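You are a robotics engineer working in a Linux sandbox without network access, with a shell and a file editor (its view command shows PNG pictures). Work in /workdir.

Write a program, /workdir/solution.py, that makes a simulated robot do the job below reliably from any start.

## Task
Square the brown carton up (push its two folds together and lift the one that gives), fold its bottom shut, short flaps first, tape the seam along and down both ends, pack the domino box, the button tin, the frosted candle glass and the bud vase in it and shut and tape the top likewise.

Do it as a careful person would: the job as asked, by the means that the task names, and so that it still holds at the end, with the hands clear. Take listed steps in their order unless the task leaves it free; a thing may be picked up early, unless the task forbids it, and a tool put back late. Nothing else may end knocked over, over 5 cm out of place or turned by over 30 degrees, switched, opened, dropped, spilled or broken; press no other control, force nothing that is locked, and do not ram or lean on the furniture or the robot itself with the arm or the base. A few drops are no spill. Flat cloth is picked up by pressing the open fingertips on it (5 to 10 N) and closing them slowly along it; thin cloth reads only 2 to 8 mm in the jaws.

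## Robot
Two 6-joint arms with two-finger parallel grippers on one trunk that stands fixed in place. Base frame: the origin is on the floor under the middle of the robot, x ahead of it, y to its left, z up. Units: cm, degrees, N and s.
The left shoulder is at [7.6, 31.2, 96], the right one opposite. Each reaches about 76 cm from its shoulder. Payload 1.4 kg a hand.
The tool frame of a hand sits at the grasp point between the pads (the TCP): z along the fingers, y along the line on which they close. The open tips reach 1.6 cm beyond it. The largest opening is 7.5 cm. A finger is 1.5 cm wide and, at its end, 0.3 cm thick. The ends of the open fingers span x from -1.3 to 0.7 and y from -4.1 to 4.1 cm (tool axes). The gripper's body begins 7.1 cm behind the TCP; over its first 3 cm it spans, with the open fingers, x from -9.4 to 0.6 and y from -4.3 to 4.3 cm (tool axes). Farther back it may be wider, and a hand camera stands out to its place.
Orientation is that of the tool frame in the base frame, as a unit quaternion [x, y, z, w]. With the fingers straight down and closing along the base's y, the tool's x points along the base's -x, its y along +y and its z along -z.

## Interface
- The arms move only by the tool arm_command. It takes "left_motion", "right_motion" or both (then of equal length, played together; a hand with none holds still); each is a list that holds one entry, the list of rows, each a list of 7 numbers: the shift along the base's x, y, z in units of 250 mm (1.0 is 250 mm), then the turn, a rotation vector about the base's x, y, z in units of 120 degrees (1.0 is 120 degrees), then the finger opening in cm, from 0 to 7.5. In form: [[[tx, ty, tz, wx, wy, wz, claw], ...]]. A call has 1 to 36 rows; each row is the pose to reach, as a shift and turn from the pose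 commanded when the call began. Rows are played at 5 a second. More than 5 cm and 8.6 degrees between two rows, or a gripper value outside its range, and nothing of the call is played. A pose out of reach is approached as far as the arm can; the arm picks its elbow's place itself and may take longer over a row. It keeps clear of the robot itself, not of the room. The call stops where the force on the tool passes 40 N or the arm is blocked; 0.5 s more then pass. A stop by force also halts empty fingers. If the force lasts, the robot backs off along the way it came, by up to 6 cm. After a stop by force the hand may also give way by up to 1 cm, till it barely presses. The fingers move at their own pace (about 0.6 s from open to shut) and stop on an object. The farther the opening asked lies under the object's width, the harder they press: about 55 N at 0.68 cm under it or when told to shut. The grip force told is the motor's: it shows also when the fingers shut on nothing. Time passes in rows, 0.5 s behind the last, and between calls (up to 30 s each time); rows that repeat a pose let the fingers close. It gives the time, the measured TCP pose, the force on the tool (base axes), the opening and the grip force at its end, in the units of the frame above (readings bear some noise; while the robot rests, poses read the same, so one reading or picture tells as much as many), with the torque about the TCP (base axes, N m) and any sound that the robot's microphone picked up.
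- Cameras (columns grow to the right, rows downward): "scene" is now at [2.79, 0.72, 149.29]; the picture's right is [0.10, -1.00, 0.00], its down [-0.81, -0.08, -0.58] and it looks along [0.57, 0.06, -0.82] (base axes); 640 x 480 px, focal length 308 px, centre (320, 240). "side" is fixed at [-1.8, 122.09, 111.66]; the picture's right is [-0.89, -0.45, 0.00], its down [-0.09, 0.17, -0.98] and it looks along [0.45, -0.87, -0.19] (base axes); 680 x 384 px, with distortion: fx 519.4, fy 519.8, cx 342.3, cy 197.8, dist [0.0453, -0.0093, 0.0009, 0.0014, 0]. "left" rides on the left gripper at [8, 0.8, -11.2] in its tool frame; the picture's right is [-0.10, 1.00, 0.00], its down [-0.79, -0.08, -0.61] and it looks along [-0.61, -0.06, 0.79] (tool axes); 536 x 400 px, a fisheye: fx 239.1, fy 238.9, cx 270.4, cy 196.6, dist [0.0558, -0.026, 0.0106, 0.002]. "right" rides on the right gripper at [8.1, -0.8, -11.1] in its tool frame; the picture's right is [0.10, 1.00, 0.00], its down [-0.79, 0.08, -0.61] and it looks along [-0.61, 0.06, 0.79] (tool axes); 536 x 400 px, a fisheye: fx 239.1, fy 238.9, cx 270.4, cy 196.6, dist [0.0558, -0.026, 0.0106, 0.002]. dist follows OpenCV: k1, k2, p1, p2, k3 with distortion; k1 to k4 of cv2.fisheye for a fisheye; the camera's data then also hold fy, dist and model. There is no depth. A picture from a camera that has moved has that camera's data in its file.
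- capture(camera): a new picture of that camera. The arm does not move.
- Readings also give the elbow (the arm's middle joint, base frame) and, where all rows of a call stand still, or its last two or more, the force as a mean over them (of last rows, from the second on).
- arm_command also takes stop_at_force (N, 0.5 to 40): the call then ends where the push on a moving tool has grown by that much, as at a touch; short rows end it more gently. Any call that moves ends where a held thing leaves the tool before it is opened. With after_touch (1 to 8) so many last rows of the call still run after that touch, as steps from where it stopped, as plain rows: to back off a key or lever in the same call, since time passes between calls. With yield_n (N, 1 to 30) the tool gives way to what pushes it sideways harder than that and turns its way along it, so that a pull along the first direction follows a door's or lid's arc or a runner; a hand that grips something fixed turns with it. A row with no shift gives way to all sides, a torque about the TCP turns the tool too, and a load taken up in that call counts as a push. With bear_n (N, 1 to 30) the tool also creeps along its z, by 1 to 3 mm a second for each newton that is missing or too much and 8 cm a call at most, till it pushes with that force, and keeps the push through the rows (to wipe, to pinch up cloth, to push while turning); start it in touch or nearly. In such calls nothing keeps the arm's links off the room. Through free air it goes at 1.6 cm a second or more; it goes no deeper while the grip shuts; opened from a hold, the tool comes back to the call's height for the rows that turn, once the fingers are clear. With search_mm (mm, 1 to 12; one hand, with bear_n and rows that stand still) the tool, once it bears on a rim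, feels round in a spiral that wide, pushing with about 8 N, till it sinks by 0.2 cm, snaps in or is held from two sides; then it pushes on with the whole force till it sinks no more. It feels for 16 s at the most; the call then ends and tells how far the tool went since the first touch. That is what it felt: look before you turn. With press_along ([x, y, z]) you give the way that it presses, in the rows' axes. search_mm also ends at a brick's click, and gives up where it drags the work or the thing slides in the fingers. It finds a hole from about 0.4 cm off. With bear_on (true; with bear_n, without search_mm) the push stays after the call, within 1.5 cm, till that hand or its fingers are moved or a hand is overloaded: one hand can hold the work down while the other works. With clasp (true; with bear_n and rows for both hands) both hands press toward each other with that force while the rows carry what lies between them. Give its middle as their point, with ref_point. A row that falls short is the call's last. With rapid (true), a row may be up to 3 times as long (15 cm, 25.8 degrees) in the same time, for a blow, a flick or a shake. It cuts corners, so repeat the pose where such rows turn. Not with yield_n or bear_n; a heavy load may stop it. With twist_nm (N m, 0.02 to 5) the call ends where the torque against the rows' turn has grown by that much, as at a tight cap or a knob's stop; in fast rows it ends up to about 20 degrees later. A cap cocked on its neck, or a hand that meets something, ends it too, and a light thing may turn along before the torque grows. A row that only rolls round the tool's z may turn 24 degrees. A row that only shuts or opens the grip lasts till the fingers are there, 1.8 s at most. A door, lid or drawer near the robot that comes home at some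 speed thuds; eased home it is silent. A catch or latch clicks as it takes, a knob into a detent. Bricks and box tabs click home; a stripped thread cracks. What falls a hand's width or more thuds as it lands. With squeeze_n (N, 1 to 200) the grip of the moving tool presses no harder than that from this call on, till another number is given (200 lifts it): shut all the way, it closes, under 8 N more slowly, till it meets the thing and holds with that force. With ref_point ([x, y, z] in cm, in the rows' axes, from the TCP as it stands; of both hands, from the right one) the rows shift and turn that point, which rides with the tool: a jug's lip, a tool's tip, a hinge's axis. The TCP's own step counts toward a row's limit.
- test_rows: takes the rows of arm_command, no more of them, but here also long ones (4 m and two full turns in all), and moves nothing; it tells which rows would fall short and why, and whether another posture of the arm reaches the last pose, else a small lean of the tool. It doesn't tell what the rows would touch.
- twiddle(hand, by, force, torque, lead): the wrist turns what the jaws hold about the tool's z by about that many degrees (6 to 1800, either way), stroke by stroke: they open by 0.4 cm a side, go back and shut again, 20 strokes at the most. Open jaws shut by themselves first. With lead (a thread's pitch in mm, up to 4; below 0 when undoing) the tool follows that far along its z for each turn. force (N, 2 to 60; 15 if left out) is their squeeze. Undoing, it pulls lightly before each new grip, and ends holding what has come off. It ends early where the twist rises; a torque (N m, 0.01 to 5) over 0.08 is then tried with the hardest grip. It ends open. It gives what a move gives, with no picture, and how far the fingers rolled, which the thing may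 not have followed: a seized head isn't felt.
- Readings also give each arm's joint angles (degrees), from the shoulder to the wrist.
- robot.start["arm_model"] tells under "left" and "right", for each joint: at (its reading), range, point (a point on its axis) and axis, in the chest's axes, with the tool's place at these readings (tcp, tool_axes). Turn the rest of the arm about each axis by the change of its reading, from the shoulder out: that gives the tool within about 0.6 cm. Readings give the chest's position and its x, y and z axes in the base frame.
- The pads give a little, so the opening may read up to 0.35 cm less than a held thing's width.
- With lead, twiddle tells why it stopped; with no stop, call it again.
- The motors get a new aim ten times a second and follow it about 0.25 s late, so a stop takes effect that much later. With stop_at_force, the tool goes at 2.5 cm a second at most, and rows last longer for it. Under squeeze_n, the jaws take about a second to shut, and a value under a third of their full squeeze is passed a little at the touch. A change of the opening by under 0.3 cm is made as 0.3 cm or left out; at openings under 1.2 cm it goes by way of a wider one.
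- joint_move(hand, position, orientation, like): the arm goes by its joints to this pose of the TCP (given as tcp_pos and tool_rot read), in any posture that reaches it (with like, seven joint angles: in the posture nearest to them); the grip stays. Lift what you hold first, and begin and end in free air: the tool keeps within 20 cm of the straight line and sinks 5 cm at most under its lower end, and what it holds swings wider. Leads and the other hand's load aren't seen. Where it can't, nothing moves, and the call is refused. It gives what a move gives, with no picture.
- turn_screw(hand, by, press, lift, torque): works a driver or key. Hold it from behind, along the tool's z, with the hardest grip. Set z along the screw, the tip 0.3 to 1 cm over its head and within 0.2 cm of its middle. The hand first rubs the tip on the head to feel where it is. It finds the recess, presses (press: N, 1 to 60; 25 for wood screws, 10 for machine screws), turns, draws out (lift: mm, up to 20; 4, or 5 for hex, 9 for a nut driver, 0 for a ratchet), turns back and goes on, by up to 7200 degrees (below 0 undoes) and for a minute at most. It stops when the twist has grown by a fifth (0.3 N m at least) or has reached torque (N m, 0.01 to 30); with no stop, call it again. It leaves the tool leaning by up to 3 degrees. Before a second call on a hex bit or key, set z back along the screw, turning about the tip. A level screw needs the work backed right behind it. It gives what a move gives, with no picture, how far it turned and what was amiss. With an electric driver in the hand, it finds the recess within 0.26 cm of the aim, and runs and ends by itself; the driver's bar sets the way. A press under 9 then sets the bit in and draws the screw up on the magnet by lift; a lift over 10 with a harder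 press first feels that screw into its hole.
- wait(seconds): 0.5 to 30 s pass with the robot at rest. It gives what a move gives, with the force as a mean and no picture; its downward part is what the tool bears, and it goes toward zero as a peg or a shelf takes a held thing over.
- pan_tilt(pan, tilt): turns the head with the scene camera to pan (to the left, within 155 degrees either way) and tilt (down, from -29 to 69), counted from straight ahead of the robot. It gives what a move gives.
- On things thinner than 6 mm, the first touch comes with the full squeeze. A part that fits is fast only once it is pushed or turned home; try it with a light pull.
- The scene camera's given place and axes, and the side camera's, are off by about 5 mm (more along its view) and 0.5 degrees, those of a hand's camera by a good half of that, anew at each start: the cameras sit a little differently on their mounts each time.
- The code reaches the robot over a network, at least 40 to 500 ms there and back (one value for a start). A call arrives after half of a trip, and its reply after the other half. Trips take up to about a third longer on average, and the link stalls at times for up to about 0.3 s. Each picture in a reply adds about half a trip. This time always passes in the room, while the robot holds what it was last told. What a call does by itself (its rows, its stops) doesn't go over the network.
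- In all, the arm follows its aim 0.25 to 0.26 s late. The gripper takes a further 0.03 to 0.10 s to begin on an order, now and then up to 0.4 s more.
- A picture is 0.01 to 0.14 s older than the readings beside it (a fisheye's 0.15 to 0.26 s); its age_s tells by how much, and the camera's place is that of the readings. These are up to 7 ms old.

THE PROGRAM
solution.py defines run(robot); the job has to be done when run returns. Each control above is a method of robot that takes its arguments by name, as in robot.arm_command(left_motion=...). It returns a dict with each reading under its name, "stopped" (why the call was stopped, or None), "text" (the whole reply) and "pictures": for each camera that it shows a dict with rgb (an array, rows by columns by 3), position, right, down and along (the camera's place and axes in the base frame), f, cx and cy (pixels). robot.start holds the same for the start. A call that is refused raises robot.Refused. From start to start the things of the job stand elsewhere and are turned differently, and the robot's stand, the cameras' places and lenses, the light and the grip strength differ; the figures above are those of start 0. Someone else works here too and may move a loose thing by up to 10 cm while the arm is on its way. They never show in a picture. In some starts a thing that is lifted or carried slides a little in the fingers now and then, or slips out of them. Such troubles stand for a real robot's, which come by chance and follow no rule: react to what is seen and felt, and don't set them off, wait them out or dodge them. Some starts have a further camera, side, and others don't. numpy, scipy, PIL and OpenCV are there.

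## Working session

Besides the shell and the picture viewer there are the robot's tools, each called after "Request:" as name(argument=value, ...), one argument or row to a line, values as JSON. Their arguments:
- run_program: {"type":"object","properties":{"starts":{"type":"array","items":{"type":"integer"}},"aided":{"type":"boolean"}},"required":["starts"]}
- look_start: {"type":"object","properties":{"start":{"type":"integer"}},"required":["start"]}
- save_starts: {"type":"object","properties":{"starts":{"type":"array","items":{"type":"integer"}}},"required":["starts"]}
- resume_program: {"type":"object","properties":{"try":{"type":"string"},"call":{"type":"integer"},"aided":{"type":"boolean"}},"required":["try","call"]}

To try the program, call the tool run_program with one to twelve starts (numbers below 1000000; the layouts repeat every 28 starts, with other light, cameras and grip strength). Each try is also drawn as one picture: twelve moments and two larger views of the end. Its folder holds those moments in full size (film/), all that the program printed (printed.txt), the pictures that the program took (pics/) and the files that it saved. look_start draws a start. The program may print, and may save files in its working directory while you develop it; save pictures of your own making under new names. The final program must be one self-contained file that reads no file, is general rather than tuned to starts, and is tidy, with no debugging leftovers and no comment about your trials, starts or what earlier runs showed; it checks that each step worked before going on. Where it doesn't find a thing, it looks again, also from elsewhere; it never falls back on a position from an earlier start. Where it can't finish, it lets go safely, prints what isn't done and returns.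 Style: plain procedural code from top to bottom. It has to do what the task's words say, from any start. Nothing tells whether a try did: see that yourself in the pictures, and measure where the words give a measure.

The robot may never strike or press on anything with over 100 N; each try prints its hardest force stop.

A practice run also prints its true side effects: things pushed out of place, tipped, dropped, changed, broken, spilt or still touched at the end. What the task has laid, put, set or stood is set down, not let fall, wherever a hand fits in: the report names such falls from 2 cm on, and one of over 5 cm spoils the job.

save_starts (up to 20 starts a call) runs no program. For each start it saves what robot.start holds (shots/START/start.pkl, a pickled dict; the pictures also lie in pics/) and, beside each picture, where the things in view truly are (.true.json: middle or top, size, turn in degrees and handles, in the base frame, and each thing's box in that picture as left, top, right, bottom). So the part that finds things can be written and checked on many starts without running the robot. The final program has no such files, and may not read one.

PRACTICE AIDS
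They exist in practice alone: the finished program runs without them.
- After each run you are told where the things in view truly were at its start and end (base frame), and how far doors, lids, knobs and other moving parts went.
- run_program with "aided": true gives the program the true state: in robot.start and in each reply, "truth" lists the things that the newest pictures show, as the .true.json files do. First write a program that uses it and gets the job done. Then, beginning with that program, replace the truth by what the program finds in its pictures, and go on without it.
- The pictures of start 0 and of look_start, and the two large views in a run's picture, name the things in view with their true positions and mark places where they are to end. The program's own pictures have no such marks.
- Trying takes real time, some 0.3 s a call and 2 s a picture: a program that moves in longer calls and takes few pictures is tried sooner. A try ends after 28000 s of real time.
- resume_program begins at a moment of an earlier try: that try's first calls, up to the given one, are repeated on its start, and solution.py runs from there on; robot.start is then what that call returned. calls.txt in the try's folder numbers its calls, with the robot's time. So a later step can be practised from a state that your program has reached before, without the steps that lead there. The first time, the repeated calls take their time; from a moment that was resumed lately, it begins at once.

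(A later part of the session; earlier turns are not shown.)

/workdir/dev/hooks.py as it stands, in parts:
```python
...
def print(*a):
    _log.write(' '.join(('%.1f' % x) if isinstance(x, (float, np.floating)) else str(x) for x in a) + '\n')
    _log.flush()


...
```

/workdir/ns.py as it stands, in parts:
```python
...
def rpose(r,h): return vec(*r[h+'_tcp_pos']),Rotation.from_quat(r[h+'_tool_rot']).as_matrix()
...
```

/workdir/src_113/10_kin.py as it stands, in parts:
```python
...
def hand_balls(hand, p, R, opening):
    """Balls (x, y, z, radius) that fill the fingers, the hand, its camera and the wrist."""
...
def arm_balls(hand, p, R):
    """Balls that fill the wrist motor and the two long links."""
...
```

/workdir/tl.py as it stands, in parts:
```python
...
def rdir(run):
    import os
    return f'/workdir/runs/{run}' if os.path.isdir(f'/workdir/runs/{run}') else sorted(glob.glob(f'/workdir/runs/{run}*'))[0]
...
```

```bash
cd /workdir; for s in 17 23 22; do echo == $s; grep -B4 'Trouble: a pose was out\|Trouble: the robot refused' runs/118_start$s/log.txt | grep '^#.*reach\|^IN' | cut -c1-400 | head -6; grep -E '^held|^roller|^tape|^Trouble|^\{' runs/118_start$s/log.txt | cut -c1-220 | head -24; done; grep -n "def tape\b\|def tape(" runs/118_start17/solution.py
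```

```text
== 17
#260 t=491 | R [ 26.1   6.5 108. ] e[0.8 0.  4.1] r[ 5. -5. -1.] F[ 2.  4. -4.] g2.17  ['right hand out of reach, approached as far as the arm can: row 6 (row 6: the arm would meet the other arm; short by 1.1 cm and 2.0 degrees)']
IN seal:1664 tape:1293 go:1219
#262 t=494 | L [49.6 -0.5 94. ] e[  5.8  -5.3 -10. ] r[-0.  1. -0.] F[-10.  17.  32.] g5.97 | R [ 26.1   6.5 108. ] e[ 1.2  2.2 -8. ] r[ 0. -0.  0.] F[-29. -38.   6.] g2.17  ['right hand out of reach, approached as far as the arm can: row 2 (row 2: the arm would meet the other arm; short by 2.0 cm and 4.0 degrees)']
#346 t=689 | R [ 26.5   6.7 108. ] e[ 0.9 -0.1  3.8] r[ 5. -5. -1.] F[ 2.  4. -4.] g2.17  ['right hand out of reach, approached as far as the arm can: row 5 (row 5: the arm would meet the other arm; short by 0.9 cm and 2.0 degrees)']
IN seal:1664 tape:1293 go:1219
#348 t=691 | L [49.9 -0.3 94.1] e[ 5.  -4.7 -9.9] r[-0.  1. -0.] F[-10.  16.  31.] g5.93 | R [ 26.6   6.6 108.1] e[ 1.2  2.2 -7.9] r[ 0. -0. -0.] F[-29. -37.   6.] g2.17  ['right hand out of reach, approached as far as the arm can: row 2 (row 2: the arm would meet the other arm; short by 2.7 cm and 5.0 degrees)']
{'flat': array([43.5, -7.3, 74. ]), 'folding': array([42. , -3.5]), 'packing': array([43. , -3.5]), 'bottom': (array([47.1, -3.3]), np.float64(72.7)), 'top': (array([43.1,  2. ]), 78.0)}
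Trouble: the frosted candle glass is not where it was
held 8.7 [47.5 -2.2 71.  -2.  89.2 77.2 90.  90. ] [-0.2  0.2 -0.6]
roller [-0.2  1. ] 7.5
Trouble: a pose was out of reach
Trouble: a pose was out of reach
tape 9999888888888888888888888888888888888888898555557
held 8.4 [47.6 -2.  70.8 -2.  90.  66.8 90.  90. ] [ 0.2  0.1 -0.4]
Trouble: the flaps do not lie shut
tape 9999889889888888888888888888888888888888888555557
held 8.6 [47.9 -2.  70.3 -2.  90.  90.  90.  90. ] [ 0.1  0.1 -0.8]
roller [-0.8  1.2] 8.2
Trouble: a pose was out of reach
Trouble: a pose was out of reach
tape 9988898888888888888888878888888888888888888555557
tape 9989988888888888888888888888878888888888888555557
held 8.6 [47.7 -1.9 70.3 -2.  90.  67.5 90.  90. ] [-0.1  0.1 -0.4]
Trouble: the flaps do not lie shut
tape 9988998888888888888888888888888888888888888544557
held 8.6 [47.9 -1.9 70.1 -2.  90.  67.5 90.  90. ] [ 0.   0.1 -0.4]
Trouble: the flaps do not lie shut
tape 9988898888888888888888888888888888888888888555557
held 8.8 [48.  -1.9 69.9 -2.  90.  90.  90.  90. ] [0.  0.1 0. ]
roller [-0.5  1.2] 8.0
== 23
#268 t=477 | R [ 26.8   4.4 107.7] e[ 1.1 -0.3  3.8] r[ 5. -4. -1.] F[ 2.  3. -4.] g2.19  ['right hand out of reach, approached as far as the arm can: row 4 (row 4: the arm would meet the other arm; short by 1.0 cm and 2.0 degrees)']
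IN seal:1664 tape:1293 go:1219
#270 t=478 | L [49.5 -3.4 94. ] e[  5.6  -5.6 -10. ] r[-1.  1. -0.] F[-10.  16.  32.] g5.91 | R [ 26.9   4.4 107.8] e[ 1.4  2.1 -8.2] r[ 0.  0. -0.] F[-33. -38.   7.] g2.19  ['right hand out of reach, approached as far as the arm can: row 2 (row 2: the arm would meet the other arm; short by 2.3 cm and 4.0 degrees)']
#327 t=598 | R [ 26.7   4.2 107.6] e[ 0.9 -0.1  3.7] r[ 4. -5. -1.] F[ 2.  3. -4.] g2.19  ['right hand out of reach, approached as far as the arm can: row 5 (row 5: the arm would meet the other arm; short by 1.3 cm and 2.0 degrees)']
IN seal:1664 tape:1293 go:1219
#329 t=600 | L [49.8 -3.4 94.1] e[ 5.7 -5.5 -9.9] r[-1. -1. -0.] F[-13.  17.  32.] g5.97 | R [ 26.8   4.2 107.7] e[ 1.4  2.1 -8.3] r[ 0. -0. -0.] F[-33. -38.   8.] g2.19  ['right hand out of reach, approached as far as the arm can: row 2 (row 2: the arm would meet the other arm; short by 1.5 cm and 3.0 degrees)']
{'flat': array([43.5, -8.5, 74. ]), 'folding': array([42. , -3.5]), 'packing': array([43. , -3.5]), 'bottom': (array([47.8, -4.5]), np.float64(71.5)), 'top': (array([43.1,  2. ]), 78.0)}
held 8.2 [47.5 -4.9 66.1 -2.  90.  90.  90.  90. ] [ 0.   0.2 -0.6]
roller [ 0.9 -0.2] 8.9
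Trouble: a pose was out of reach
Trouble: a pose was out of reach
tape 7988888888877888888888888788888888888888888555556
held 8.4 [47.7 -4.9 65.7 -2.  81.8 90.  90.  90. ] [ 0.2  0.1 -0.4]
roller [ 0.8 -0.4] 8.3
Trouble: a pose was out of reach
Trouble: a pose was out of reach
tape 6998889988888888888887888888888788888888888555556
held 8.4 [47.9 -4.8 65.1 -2.  84.  90.  90.  90. ] [ 0.1  0.2 -0.8]
roller [ 1.  -0.3] 8.6
Trouble: the robot refused: it found no way there; nothing moved
Trouble: a pose was out of reach
tape 6998888888888888888787788788888888888888888555557
held 8.6 [48.3 -4.8 64.8 -2.  87.  90.  90.  90. ] [ 0.2  0.1 -0.4]
roller [ 1.  -0.3] 7.9
Trouble: the robot refused: it found no way there; nothing moved
Trouble: a pose was out of reach
tape 6998888888888888888878888888888888788887888555556
held 8.7 [48.5 -4.6 64.4 -2.  89.2 90.  90.  90. ] [ 0.2  0.1 -0.6]
roller [ 0.7 -0.2] 8.3
Trouble: a pose was out of reach
== 22
#273 t=488 | R [ 25.    6.3 107.3] e[0.6 0.2 3.5] r[ 5. -4. -1.] F[ 2.  3. -4.] g2.17  ['right hand out of reach, approached as far as the arm can: row 6 (row 6: the arm would meet the other arm; short by 0.5 cm and 1.0 degrees)']
IN seal:1664 tape:1293 go:1219
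#275 t=490 | L [48.7 -1.1 93.8] e[  5.6  -5.4 -10.2] r[-0.  1. -0.] F[-10.  17.  33.] g5.92 | R [ 24.8   6.2 105.7] e[  1.2   2.1 -10.3] r[-1.  0. -0.] F[-32. -40.  11.] g2.17  ['right hand out of reach, approached as far as the arm can: row 1 (row 1: the arm would meet the other arm; short by 0.4 cm and 1.0 degrees)']
{'flat': array([43.5, -7.6, 74. ]), 'folding': array([42. , -3.5]), 'packing': array([43. , -3.5]), 'bottom': (array([47.3, -3.6]), np.float64(72.4)), 'top': (array([43.1,  2. ]), 78.0)}
Trouble: the frosted candle glass is not where it was
held 8.2 [46.7 -2.9 67.5 -2.  90.8 93.8 90.  90. ] [-0.1  0.1 -0.9]
roller [1.1 0.5] 8.6
Trouble: a pose was out of reach
Trouble: a pose was out of reach
tape 9998888889998899988888888899888889988888889555577
held 7.8 [46.8 -2.9 67.3 -2.  90.  96.  89.2 90. ] [ 0.1  0.  -0.4]
roller [1.1 0.7] 7.9
tape 9999998998898888899998889888998888888889988999889
Trouble: the domino box is not where it was
Trouble: stopped in row 12 (left hand): the held thing left the tool; the commanded pose is now the measured one
Trouble: the button tin does not go down to the bottom of the carton
Trouble: the button tin does not go down to the bottom of the carton
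Trouble: stopped in row 5 (right hand): the held thing left the tool; the commanded pose is now the measured one
Trouble: not found: tape gun
Trouble: not found: tape gun
Trouble: not found: tape gun
Trouble: not found: tape gun
Trouble: not found: tape gun
Trouble: not found: tape gun
Trouble: not found: tape gun
Trouble: not found: tape gun
Trouble: not found: tape gun
1208:def tape(mid, A, strokes):
```

```bash
cd /workdir && cat t6.py; cat t4.py | head -40; sed -n 1285,1297p runs/118_start17/solution.py; for r in 118_start4 118_start24 118_start16 112_start1 112_start19 109_start7; do grep -E '^held|^\{' runs/$r/log.txt | cut -c1-200; done
```

```text
exec(open('/workdir/t4.py').read().split("if __name__")[0])
def flapgap(B,mid,tilt,out):
    T=rot(Y,tilt); piv=mid+vec(7.67,0,-12.6)
    root=piv+T@(mid+vec(-7.67,0,5.1)-piv); Q=T@rot(Y,-out)
    return gap_to_block(B,root+3.75*Q[:,2],Q,vec(0.17,10.8,3.75))
for fy,fx in ((-3.5,42),(-5,44.5)):
    mid=vec(fx,fy,TABLE+12.6); root,out=hinge(mid,np.eye(3),Y)
    for dx,lean,top,up in ((0.5,44,50,5),(0.5,46,50,5),(2.5,50,50,5),(2.5,50,42,5),(2.5,46,44,5),(2.5,46,50,5),(3.5,50,44,5),(3.5,47,44,5.5),(4,50,46,5.5),(4,46,46,5)):
        Rr=(*flap_grip(mid+vec(7.67,0,4.9),np.eye(3),97,54),0)
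        Ls=[astride('left',root+dx*X,out,X,lean,0,up,roll=r) for r in np.linspace(0,top,6)]
        o=['%.1f'%min(flapgap(hand_balls('left',*L),mid,t,a) for L in Ls) for t,a in ((0,0),(4,0),(7,0),(4,10))]
        _print(fx,fy,'dx',dx,'lean',lean,top,up,min(gap(L,Rr,False) for L in Ls[3:]),gap(Ls[0],Rr,False),'rm %.0f'%min(room('left',*L[:2]) for L in Ls),'flap',*o)
"""gaps between the arms (and gun) in tape(), on real and commanded poses"""
exec(open('/workdir/dry.py').read())
src=open('/workdir/src/10_kin.py').read()
g={}; exec(src,g); real_loaded=g['loaded']
def names(h,P):
    a=hand_balls(h,*P[:2],P[2]); n=['finger']*len(a); n[-41:]=['plate']*30+['motor']*5+['stem']*5+['cam']
    return np.vstack([a,arm_balls(h,*P[:2])]), n+['wrist']*3+['fore']*7+['upper']*7
def gap(L,Rr,gun=True):
    a,na=names('left',L); b,nb=names('right',Rr)
    if gun:
        c=gun_balls(*Rr[:2]); b=np.vstack([b,c]); nb=nb+['roll']*8+['handle']*5+['nose']*9
    D=np.linalg.norm(a[:,None,:3]-b[None,:,:3],axis=2)-a[:,None,3]-b[None,:,3]; i,j=np.unravel_index(D.argmin(),D.shape)
    return '%.1f %s-%s'%(D[i,j],na[i],nb[j])
def pressing(mid,A,tip,out,down,width,lean,ahead=0): return tips_at('left',mid+A@tip,leaning(-A@out,lean),width,ahead*A[:,1]-down*Z)
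if __name__=='__main__':
  for mid,turn in ((vec(46,0,86.6),76),(vec(48,-4.5,86.6),71.5),(vec(43,2,79.2),78),(vec(48,-4,79.2),72)):
    A=rot(Z,turn); _print(mid,turn)
    for lean,sw,along in ((47,-24,6),(34,-24,6),(36,-24,7),(36,-35,7)):
        o=[]
        for al,up,tilt,ah,dn in ((-12.6,3,84,7,0),(-10,6.7,75,0,8),(-6.5,6.7,73,0,9),(-3,6.7,72,0,9)):
            loaded=lambda h,p,R,push,at=None:(p,R)
            r=gap(pressing(mid,A,vec(0,along,6),rot(Z,sw)@Y,18,5.5,lean),gun_at(mid,A,vec(0,al,up),tilt,ah,dn))
            loaded=real_loaded
            c=gap(pressing(mid,A,vec(0,along,6),rot(Z,sw)@Y,18,5.5,lean,-1.5),gun_at(mid,A,vec(0,al,up),tilt,ah,dn),False)
            o.append(r+' / '+c.split()[0])
        _print('  astride',lean,sw,along,' | '.join(o))
    for lean in (47,34):
        o=[]
        for ac,al,up,tilt,ah,dn in ((5.7,-3,6.7,72,0,9),(5.7,3,6.7,55,0,9),(5.7,10.2,6.7,41,0,8),(2,10.2,6.7,41,0,8),(2,12.6,0.3,51,-6,0)):
            loaded=lambda h,p,R,push,at=None:(p,R)
            r=gap(pressing(mid,A,vec(ac,-2,6),X,18,6,lean),gun_at(mid,A,vec(0,al,up),tilt,ah,dn))
            loaded=real_loaded
            c=gap(pressing(mid,A,vec(ac,-2,6),X,20,6,lean),gun_at(mid,A,vec(0,al,up),tilt,ah,dn),False)
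            o.append(r+' / '+c.split()[0])
        _print('  beside',lean,' | '.join(o))
    move(left=[shifted('left', 12 * A[:, 0], 6), beside_seam(13, 10, 0, 47)])
    move(left=[beside_seam(*step, 47) for step in ((6, 8, 0), (5.7, 6, 0), (5.7, 6, 17))], speed=6); angles()
    for along, tilt, down in ((3, 55, 9), (7, 46, 9), (10.2, 41, 8)):
        truly_off((6.5 - go(along, 6.7, tilt, 0, down, (0.6, 0))[2]) * Z)

    # The near end, with the left hand back by the seam, and a tilt that brings the blade to the tape.
    move(left=[beside_seam(*step) for step in ((5.7, 6, 0, 47), (5.7, 8, 0, 47), (2, 8, 0, 34), (2, 6, 0, 34), (2, 6, 20, 34),
                                               (2, 6, 20, 34, 2.5))], speed=8); angles()
    go(11.0, 6.7, 40, 0, 3)
    truly_off(0.55 * X)
    for along, up in ((14.2, 6.9), (14.2, 3.8), (13.4, 3.4)):
        go(along, up, 38, free=(0.6, 0.6 * (up < 5)))
    for up, push in ((3.3, 3), (3.3, 7), (1.5, 7), (0.2, 7), (0.2, 7), (0.2, 7)):
{'flat': array([43.5, -8.1, 74. ]), 'folding': array([42. , -3.5]), 'packing': array([43. , -3.5]), 'bottom': (array([47.6, -4.1]), np.float64(71.89999999999999)), 'top': (array([43.1,  2. ]), 78.0)}
held 7.9 [49.1 -2.7 75.8 -2.  90.  90.  90.  90. ] [ 0.1  0.4 -1.1]
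{'flat': array([43.5, -7.9, 74. ]), 'folding': array([42. , -3.5]), 'packing': array([43. , -3.5]), 'bottom': (array([47.5, -3.9]), np.float64(72.1)), 'top': (array([43.1,  2. ]), 78.0)}
held 6.5 [46.3 -3.7 78.3 -2.  90.  90.  90.  90. ] [-0.2  0.3 -0.6]
held 6.4 [42.5  2.9 80.1 -2.  91.5 90.  90.  90. ] [0.2 0.1 0. ]
{'flat': array([43.5, -8.5, 74. ]), 'folding': array([42. , -3.5]), 'packing': array([43. , -3.5]), 'bottom': (array([46.,  0.]), 76.0), 'top': (array([43.1,  2. ]), 78.0)}
held 7.8 [45.3 -0.1 73.4 -2.  90.8 90.  90.  90. ] [-0.1  0.1 -0.8]
held 7.3 [42.6  3.  76.1 -2.  91.5 90.  90.  90. ] [0.2 0.1 0. ]
{'flat': array([43.5, -9. , 74. ]), 'folding': array([42. , -3.5]), 'packing': array([43. , -3.5]), 'bottom': (array([48.1, -5. ]), np.float64(71.0)), 'top': (array([43.1,  2. ]), 78.0)}
held 7.4 [47.8 -5.2 76.8 -2.  90.  90.  90.  90. ] [-0.2  0.4 -0.8]
held 7.4 [43.4  2.2 79.1 -2.  90.  90.  90.  90. ] [0.2 0.  0. ]
{'flat': array([ 48. , -19.4,  74. ]), 'folding': array([42. , -5.9]), 'packing': array([43. , -5.9]), 'bottom': (array([48.1, -4.9]), np.float64(71.1)), 'top': (array([48.1, -4.9]), np.float64(71.1))
held 7.3 [46.2 -6.5 73.9 -2.  90.  90.  90.  90. ] [-0.1  0.2 -0.4]
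held 7.6 [46.1 -7.  73.  -2.  90.  86.2 96.8 90. ] [-0.2 -0.4 -1.3]
held 7.3 [46.  -7.2 74.1 -2.  90.  90.  97.5 90. ] [-0.2 -0.2 -0.4]
held 7.1 [47.7 -5.1 72.6 -2.  90.  90.  90.8 90. ] [-0.1  0.   0. ]
held 6.0 [48.  -5.3 71.5 -2.  90.  83.2 90.  90. ] [ 0.2 -0.2 -1.1]
held 6.1 [48.  -5.3 71.1 -2.  90.  84.  90.  90. ] [ 0.3 -0.2 -1.5]
{'flat': array([ 48. , -18.9,  74. ]), 'folding': array([42. , -5.4]), 'packing': array([43. , -5.4]), 'bottom': (array([47.8, -4.4]), np.float64(71.6)), 'top': (array([47.8, -4.4]), np.float64(71.6))
held 8.1 [47.6 -4.1 75.  -2.  90.  90.  97.5 90. ] [-0.1  0.  -1.1]
held 8.0 [48.4 -3.7 70.8 -2.  91.5 90.  90.  90. ] [ 0.2 -0.1 -0.6]
```

```bash
cd /workdir && cat dryjob.py; cat dry.py
```

```text
exec(open('/workdir/dry.py').read())
import time
OUT=[]; EDG={}
def dev_begin(r): pass
def call(*a,**k): pass
def look(): pass
def look_for(*a): EDGES.update(EDG)
def calibrate(): pass
def seen_aside(*a): return 0*Z
def grip(hand,w,f=30):
    AIM[hand]=(*AIM[hand][:2],w); return max(w,0.3)
def opening(hand): return AIM[hand][2] or (HANDLING[CUR[0]][0] if CUR[0] else 0.3)
def tape_missing(*a): return 0
def withdraw(): OUT.append('WITHDRAW')
def print(*a):
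    if a and isinstance(a[0],str) and a[0].startswith(('Trouble','Not')): OUT.append(' '.join(map(str,a))[:60])
import pickle; LEAF=pickle.load(open('/workdir/leaf.pkl','rb'))
def see_carton():
    CARTON.update(GUESSES[-1] if GUESSES else {}); GUESSES.clear(); st=CARTON['stance']
    z=TABLE+(0.4 if abs(CARTON['shear'])>80 else 7.6 if st is LYING else 11.35 if st is ON_END else 5.2 if CARTON['shut'] else 12.6)
    CARTON['mid']=vec(*CARTON['mid'][:2],z)
    WORLD['carton']=(CARTON['mid'],CARTON['turn']); SIZE['carton']=(25.2,37.4,1.0) if abs(CARTON['shear'])>80 else (15.7,22.7,17.8)
    return CARTON['mid'],rot(Z,CARTON['turn'])
def picture(c): return None
def fit_carton(pic,start): return 1,1,start
def roller_astray(*a): return 0*Z
def tips(h): return AIM[h][0]
CUR=[None]
def wrapf(n):
    f=globals()[n]
    def g(*a,**k):
        OUT.append(n[:2]+':'+CUR[0][:4] if n=='set_down' else 'draw:'+a[0][:4] if n=='draw_nearer' else 'drag')
        return f(*a,**k)
    globals()[n]=g
for n in ('set_down','draw_nearer','drag'): wrapf(n)
_take=take
def take(hand,name,p,R):
    CUR[0]=name; return _take(hand,name,p,R)
_move=move
def move(*a,**k):
    n=len(TRACK); r=_move(*a,**k)
    fs=inspect.stack(0)
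    for i in range(n,len(TRACK)):
        t=list(TRACK[i]); t[0]=[f.function for f in fs[1:6]]; t[5]=[fs[1].lineno]; t.append(CUR[0]); TRACK[i]=t
    return r
def audit():
    o={}
    def put(k,v,t):
        k=(k,[f for f in t[0] if f not in('go','squeeze','grip','rise','pinch')][0])
        if v<o.get(k,(99,))[0]: o[k]=(v,t[5][0])
    for t in TRACK[::1]:
        tag,A,dev,W,held,line,cur=t
        B={h:allballs(h,A[h]) for h in SIDE}
        gunwork=any(f in tag for f in('move_gun','seal')) or held
        if held and 'tape' in tag: B['right']=np.vstack([B['right'],gun_balls(*A['right'][:2])])
        b=np.vstack(list(B.values())); low=b[b[:,2]-b[:,3]<96]
        if dev>17 and 'put_in' not in tag or dev>20: put('dev',-dev,t)
        if min(room(h,*A[h][:2]) for h in SIDE)<1: put('room',min(room(h,*A[h][:2]) for h in SIDE),t)
        if len(low):
          for n,(m,yw) in W.items():
            if n==cur and any(f in tag for f in('take','set_down','put_in','rise','lower','let_go')) or 'draw_nearer' in tag and n in('button tin','domino box'): continue
            if n=='carton' and (not any(f in tag for f in('pack','seal')) or 'put_in' in tag or 'tape' in tag): continue
            if n=='tape gun':
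                if not gunwork: put(n,bgap(low,gun_lying((m,yw))),t)
            elif n=='leaflet': put(n,gap_to_block(low,*block_of(n)),t)
            else: put(n,gap_to_block(low,vec(*m[:2],TABLE+SIZE[n][2]/2),rot(Z,yw),vec(*SIZE[n])/2),t)
        if np.linalg.norm(A['left'][0]-A['right'][0])<45: put('arms',bgap(B['left'],B['right'])+1.2,t)
        put('wall',(b[:,1]-b[:,3]).min()-EDGES['right']+3.3,t)
        put('trunk',min(gap_to_trunk(hand_balls(h,*A[h])) for h in SIDE)+1.9,t)
    return ['%s/%s@%d %.1f'%(k[0][:9],k[1],l,v) for k,(v,l) in o.items() if v<1.5]
def setup(s):
    T=truth(s); c,yaw=flat_of(s)
    sh=T.get('tall shaker',{}).get('centre') or list(vec(*T['short shaker']['centre'])+(4,-14,0))
    d,e=round((sh[0]-31.5)/5)*5,round((sh[1]-26)/5)*5
    table(d,e); EDG.update(EDGES); reset(); OUT.clear()
    WORLD['leaflet']=LEAF[s]; PACKED.clear(); PLACES.clear(); TRIED.clear()
    for n in THINGS: WORLD[n]=(vec(*T[n]['centre']),0 if is_round(n) else T[n]['yaw'])
    A=rot(Z,yaw+90)
    CARTON.clear(); CARTON.update(mid=c-7.5*A[:,1],turn=yaw+90,shear=-FLAT,stance=LYING,shut=False,flaps=[0,0,0,0]); see_carton()
    return d,e
if __name__=='__main__':
  for s in map(int,sys.argv[1:]):
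    de=setup(s); t=time.time()
    try: run(None); r='ok'
    except Trouble as x: r=str(x)
    _print(s,de,r,'%.0fs'%(time.time()-t),*[o for o in OUT if o!='se:tape'],'|',', '.join(audit()),flush=True)
"""kinematic dry run: perfect robot, records gaps"""
import glob,sys,inspect
from tl import truth,flat_of
exec(''.join(open(f).read() for f in sorted(glob.glob('/workdir/src/*.py'))))
np.set_printoptions(suppress=True,linewidth=200,precision=1)
_print=print
def nop(*a,**k): pass
angles=body=tell=mark=roll_log=snap=settle=print=nop
def true_aside(*a): return 0
TRACK=[]
def loaded(hand,p,R,push,at=None): return p,R
def pose(hand): return AIM[hand][:2]
def opening(hand): return max(AIM[hand][2],0.3)
def move(left=None,right=None,speed=20.,turn=38.,**how):
    tag=[f.function for f in inspect.stack(0)[1:5]]
    line=[f.lineno for f in inspect.stack(0)[1:3]]
    ways={h:w if isinstance(w,list) else [w] for h,w in (('left',left),('right',right)) if w}
    for k in range(max(map(len,ways.values()))):
        start=dict(AIM); goal={h:w[min(k,len(w)-1)] for h,w in ways.items()}
        n=int(max(rows_apart(start[h],goal[h],2.5,8) for h in ways)+.999) or 1
        for f in np.arange(1,n+1)/n:
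            dev=0
            for h in ways:
                p,R=between(start[h],goal[h],f); Q=reachable(h,p,R); AIM[h]=(p,Q,goal[h][2])
                dev=max(dev,np.linalg.norm(rotvec(Q@R.T)))
            TRACK.append((tag,dict(AIM),dev,dict(WORLD),LOAD['right'][0]>5,line))
    return 'rip'
def gun_balls(p,R):
    pts=[(4.2+2.3*cos(a),0.9+2.3*sin(a),0,2.9) for a in range(0,360,45)]+[(u,-1.72,-0.7,1.8) for u in (-13.5,-11,-8,-5,-2)]
    pts+=[(14.1,-5.1,w,1.3) for w in (-1.7,0,1.7)]+[(12.9,-2.6,w,0.8) for w in (-1.7,1.7)]+[(10,-3,w,1.5) for w in (-1.7,1.5)]
    b=np.array(pts); b[:,:3]=p+(b[:,:3]-HANDLE)@(R@WORKING[1].T).T
    return b
def gun_lying(place):
    return gun_balls(*gun_grasp(place,*WORKING))
def allballs(h,P): return np.vstack([hand_balls(h,*P[:2],P[2]),arm_balls(h,*P[:2])])
def bgap(a,b): return float((np.linalg.norm(a[:,None,:3]-b[None,:,:3],axis=2)-a[:,None,3]-b[None,:,3]).min())
def reset():
    TRACK.clear()
    for h in SIDE: AIM[h]=(vec(31,34*SIDE[h],105),leaning(X,20),7.5); LOAD[h]=EMPTY
def table(d,e):
    WORLD.clear()
    WORLD.update({'tall shaker':(vec(31.5+d,26+e),-81),'short shaker':(vec(27.5+d,40+e),-101),'tape gun':(vec(39.9+d,-40.8+e),6)})
    EDGES.update(near=18+d,right=-62+e,left=58+e,foot=63+d)
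def rate(gun=False,lim=5,where=False):
    o={}
    def put(k,v,line):
        if k not in o or v<o[k][0]: o[k]=(v,line)
    for tag,A,dev,W,held,line in TRACK:
        B={h:allballs(h,A[h]) for h in SIDE}
        if held and gun: B['right']=np.vstack([B['right'],gun_balls(*A['right'][:2])])
        b=np.vstack(list(B.values()))
        put('-dev',-dev,line); put('room',min(room(h,*A[h][:2]) for h in SIDE)+1.9,line)
        put('shaker',min(gap_to_block(b,*block_of(n)) for n in WORLD if 'shaker' in n),line)
        k=(b[:,2]<101)&(abs(b[:,1])<30)
        if k.any(): put('leaf',(((EDGES['foot']-b[k,0])*cos(30)+(b[k,2]-74)*sin(30))-b[k,3]).min(),line)
        if not gun: put('gun',bgap(b,gun_lying(W['tape gun'])),line)
        put('arms',bgap(B['left'],B['right']),line)
        put('trunk',min(gap_to_trunk(hand_balls(h,*A[h])) for h in SIDE),line)
    return ' '.join('%s %.1f%s'%(k,v,'@%d'%l[0] if where else '') for k,(v,l) in o.items() if v<(lim if k!='-dev' else -1))
```

```bash
cd /workdir && cat > t14.py <<'EOF'
"""gaps between commanded poses of both arms in the recorded tape strokes"""
import sys; from ev import *
def names(h,P):
    a=hand_balls(h,*P[:2],P[2]); n=['finger']*len(a); n[-41:]=['plate']*30+['motor']*5+['stem']*5+['cam']
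    return np.vstack([a,arm_balls(h,*P[:2])]), n+['wrist']*3+['fore']*7+['upper']*7
def gap(L,Rr):
    a,na=names('left',L); b,nb=names('right',Rr)
    D=np.linalg.norm(a[:,None,:3]-b[None,:,:3],axis=2)-a[:,None,3]-b[None,:,3]; i,j=np.unravel_index(D.argmin(),D.shape)
    return D[i,j],'%s-%s'%(na[i],nb[j]),a[i,:3],b[j,:3]
if __name__=='__main__':
  for run in sys.argv[1:]:
    L={}
    for l in open(rdir(run)+'/log.txt'):
        m=re.match(r'#(\d+) ',l)
        if m: n=int(m.group(1))
        if l.startswith('ROLL'): L[n]=re.sub(r'\s+',' ',l[5:l.index('->')])
    seen=set(); best=[]
    for e in rec(run):
        n=e['n']
        if n in L and n not in seen:
            seen.add(n); S=e['state']['SENT']; A=e['aim']
            g=gap((*S['left'],A['left'][2]),(*S['right'],2.2)); r=gap((*rpose(e['r'],'left'),A['left'][2]),(*rpose(e['r'],'right'),2.2))
            m=gap((*rpose(e['r'],'left'),A['left'][2]),(*S['right'],2.2))
            best.append((g[0],n,L[n],g[1],g[2].round(0),g[3].round(0),'real %.1f %s'%r[:2],'mixed %.1f'%m[0]))
    print(run)
    for b in sorted(best,key=lambda b:b[0])[:3]: print('   %.1f'%b[0],*b[1:])
EOF
./py t14.py 118_start17 118_start22 118_start23 118_start24 118_start4 118_start16 112_start19 113_start13; grep -B14 -m1 'Trouble: a pose was out' runs/118_start17/log.txt | cut -c1-150
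```

```text
118_start17
   3.4 467 [-3. 6.7 72. 0. 9. ]  wrist-finger [ 39.   4. 107.] [ 45.  -0. 109.] real 3.0 wrist-finger mixed 1.8
   3.6 252 [-3. 6.7 72. 0. 9. ]  wrist-finger [ 38.   3. 107.] [ 44.  -1. 109.] real 3.0 wrist-finger mixed 1.9
   3.7 338 [-3. 6.7 72. 0. 9. ]  wrist-finger [ 39.   4. 107.] [ 45.  -0. 109.] real 3.6 wrist-finger mixed 2.7
118_start22
   4.1 265 [-3. 6.7 72. 0. 9. ]  wrist-finger [ 38.   4. 107.] [ 45.  -1. 108.] real 4.0 wrist-finger mixed 3.2
   4.2 263 [-7.5 6.7 73. 0. 9. ]  wrist-finger [ 42.  -1. 105.] [ 49.  -6. 109.] real 3.3 wrist-finger mixed 2.1
   4.2 324 [-3. 6.7 72. 0. 9. ]  wrist-finger [ 38.   4. 107.] [ 44.  -2. 108.] real 4.6 wrist-finger mixed 3.8
118_start23
   4.0 260 [-3. 6.7 72. 0. 9. ]  wrist-finger [ 39.   2. 107.] [ 46.  -3. 109.] real 4.0 wrist-finger mixed 3.1
   4.0 377 [-3. 6.7 72. 0. 9. ]  wrist-finger [ 40.   2. 106.] [ 46.  -3. 108.] real 4.0 wrist-finger mixed 3.0
   4.2 494 [-3. 6.7 72. 0. 9. ]  wrist-finger [ 41.   3. 106.] [ 46.  -3. 109.] real 4.5 wrist-finger mixed 3.8
118_start24
   4.1 517 [-3. 6.7 72. 0. 9. ]  wrist-finger [ 31.   7. 101.] [ 39.   3. 102.] real 4.0 wrist-finger mixed 2.4
   4.4 259 [-3. 6.7 72. 0. 9. ]  wrist-finger [ 36.  -0. 107.] [ 44.  -3. 109.] real 4.1 wrist-finger mixed 2.8
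   4.7 515 [-7.5 6.7 73. 0. 9. ]  wrist-finger [36.  4. 99.] [ 44.   1. 103.] real 4.1 wrist-plate mixed 2.6
118_start4
   3.9 287 [-3. 6.7 72. 0. 9. ]  wrist-finger [ 39.   2. 106.] [ 46.  -2. 109.] real 3.3 wrist-finger mixed 2.1
   4.5 285 [-7.5 6.7 73. 0. 9. ]  wrist-finger [ 44.  -2. 104.] [ 51.  -5. 110.] real 2.7 wrist-finger mixed 1.5
   6.3 295 [11. 6.7 40. 0. 3. ]  fore-finger [ 32.  15. 108.] [ 26.   6. 111.] real 6.1 fore-finger mixed 5.7
118_start16
   4.0 525 [-3. 6.7 72. 0. 9. ]  wrist-finger [ 32.   8. 101.] [ 39.   4. 103.] real 3.6 wrist-finger mixed 2.1
   4.1 269 [-3. 6.7 72. 0. 9. ]  wrist-finger [ 36.   5. 107.] [ 43.   1. 109.] real 3.7 wrist-finger mixed 2.4
   4.2 267 [-7.5 6.7 73. 0. 9. ]  wrist-finger [ 40.   1. 105.] [ 47.  -2. 110.] real 3.2 wrist-finger mixed 1.9
112_start19
   2.8 803 [-3. 6.7 72. 0. 9. ]  wrist-finger [38.  0. 99.] [ 43.  -4. 102.] real 3.2 wrist-finger mixed 1.4
   2.8 387 [-3. 6.7 72. 0. 9. ]  wrist-finger [ 36.  -3. 106.] [ 42.  -7. 109.] real 3.2 wrist-finger mixed 1.4
   3.2 872 [-3. 6.7 72. 0. 9. ]  wrist-finger [38.  1. 99.] [ 44.  -4. 101.] real 3.6 wrist-finger mixed 1.7
113_start13
   3.2 253 [-7.5 6.7 73. 0. 9. ]  wrist-finger [ 42.   1. 105.] [ 48.  -1. 109.] real 2.6 wrist-finger mixed 1.1
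   3.4 255 [-3. 6.7 72. 0. 9. ]  wrist-finger [ 37.   5. 107.] [ 43.   2. 109.] real 3.4 wrist-finger mixed 2.3
   3.8 514 [-3. 6.7 72. 0. 9. ]  wrist-finger [ 35.   7. 100.] [ 42.   3. 103.] real 3.6 wrist-finger mixed 2.5
#254 t=473 | L [54.1 10.4 97.6] e[ 0.5 -0.1 -0.1] r[ 0. -0.  1.] F[-1.  0.  1.] g6.00  
#255 t=478 | L [51.3  3.9 93.6] e[ 2.  -3.2  7.8] r[-12.  -8.   0.] F[  0.  -1. -17.] g5.97  
     wall 87.9 bot 90 90 91 - [47.5 -2.7 86.6] 68.3
#256 t=481 | R [ 37.    2.6 110.1] e[ 3.   1.5 10.3] r[ 11. -20.   1.] F[ -1.   1. -10.] g2.17  ['heard: rip, rip']
ROLL [ 3.   6.7 55.   0.   9. ] -> [-0.2  3.2  6.2] trim [ 0.2  0.7 -0.9] ['rip, rip [-0.7 -1.3  0.6]']
#257 t=483 | R [ 30.9   4.9 108.6] e[ 2.4  2.  10.3] r[ 13. -18.   1.] F[ -1.   1. -10.] g2.17  ['heard: rip']
ROLL [ 7.   6.7 46.   0.   9. ] -> [-0.   7.2  6.5] trim [ 0.2  0.6 -0.9] ['rip [-1.  -1.1  0.6]']
#258 t=484 | R [ 26.8   6.2 107.8] e[1.6 1.5 8.8] r[ 11. -13.  -0.] F[-0.  3. -9.] g2.17  ['heard: rip']
ROLL [10.2  6.7 41.   0.   8. ] -> [-0.1 10.4  6.5] trim [ 0.2  0.5 -0.9] ['rip [-1.  -1.   0.6]']
#259 t=490 | L [49.5 -0.4 93.7] e[ 4.7 -4.6  8.5] r[-16. -15.  -1.] F[ -1.   1. -20.] g5.97  
     wall 87.9 bot 90 90 91 - [47.5 -2.6 86.6] 68.1
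#260 t=491 | R [ 26.1   6.5 108. ] e[0.8 0.  4.1] r[ 5. -5. -1.] F[ 2.  4. -4.] g2.17  ['right hand out of reach, approached as far as the arm can: ro
#261 joint_move 
IN seal:1664 tape:1293 go:1219
Trouble: a pose was out of reach
```

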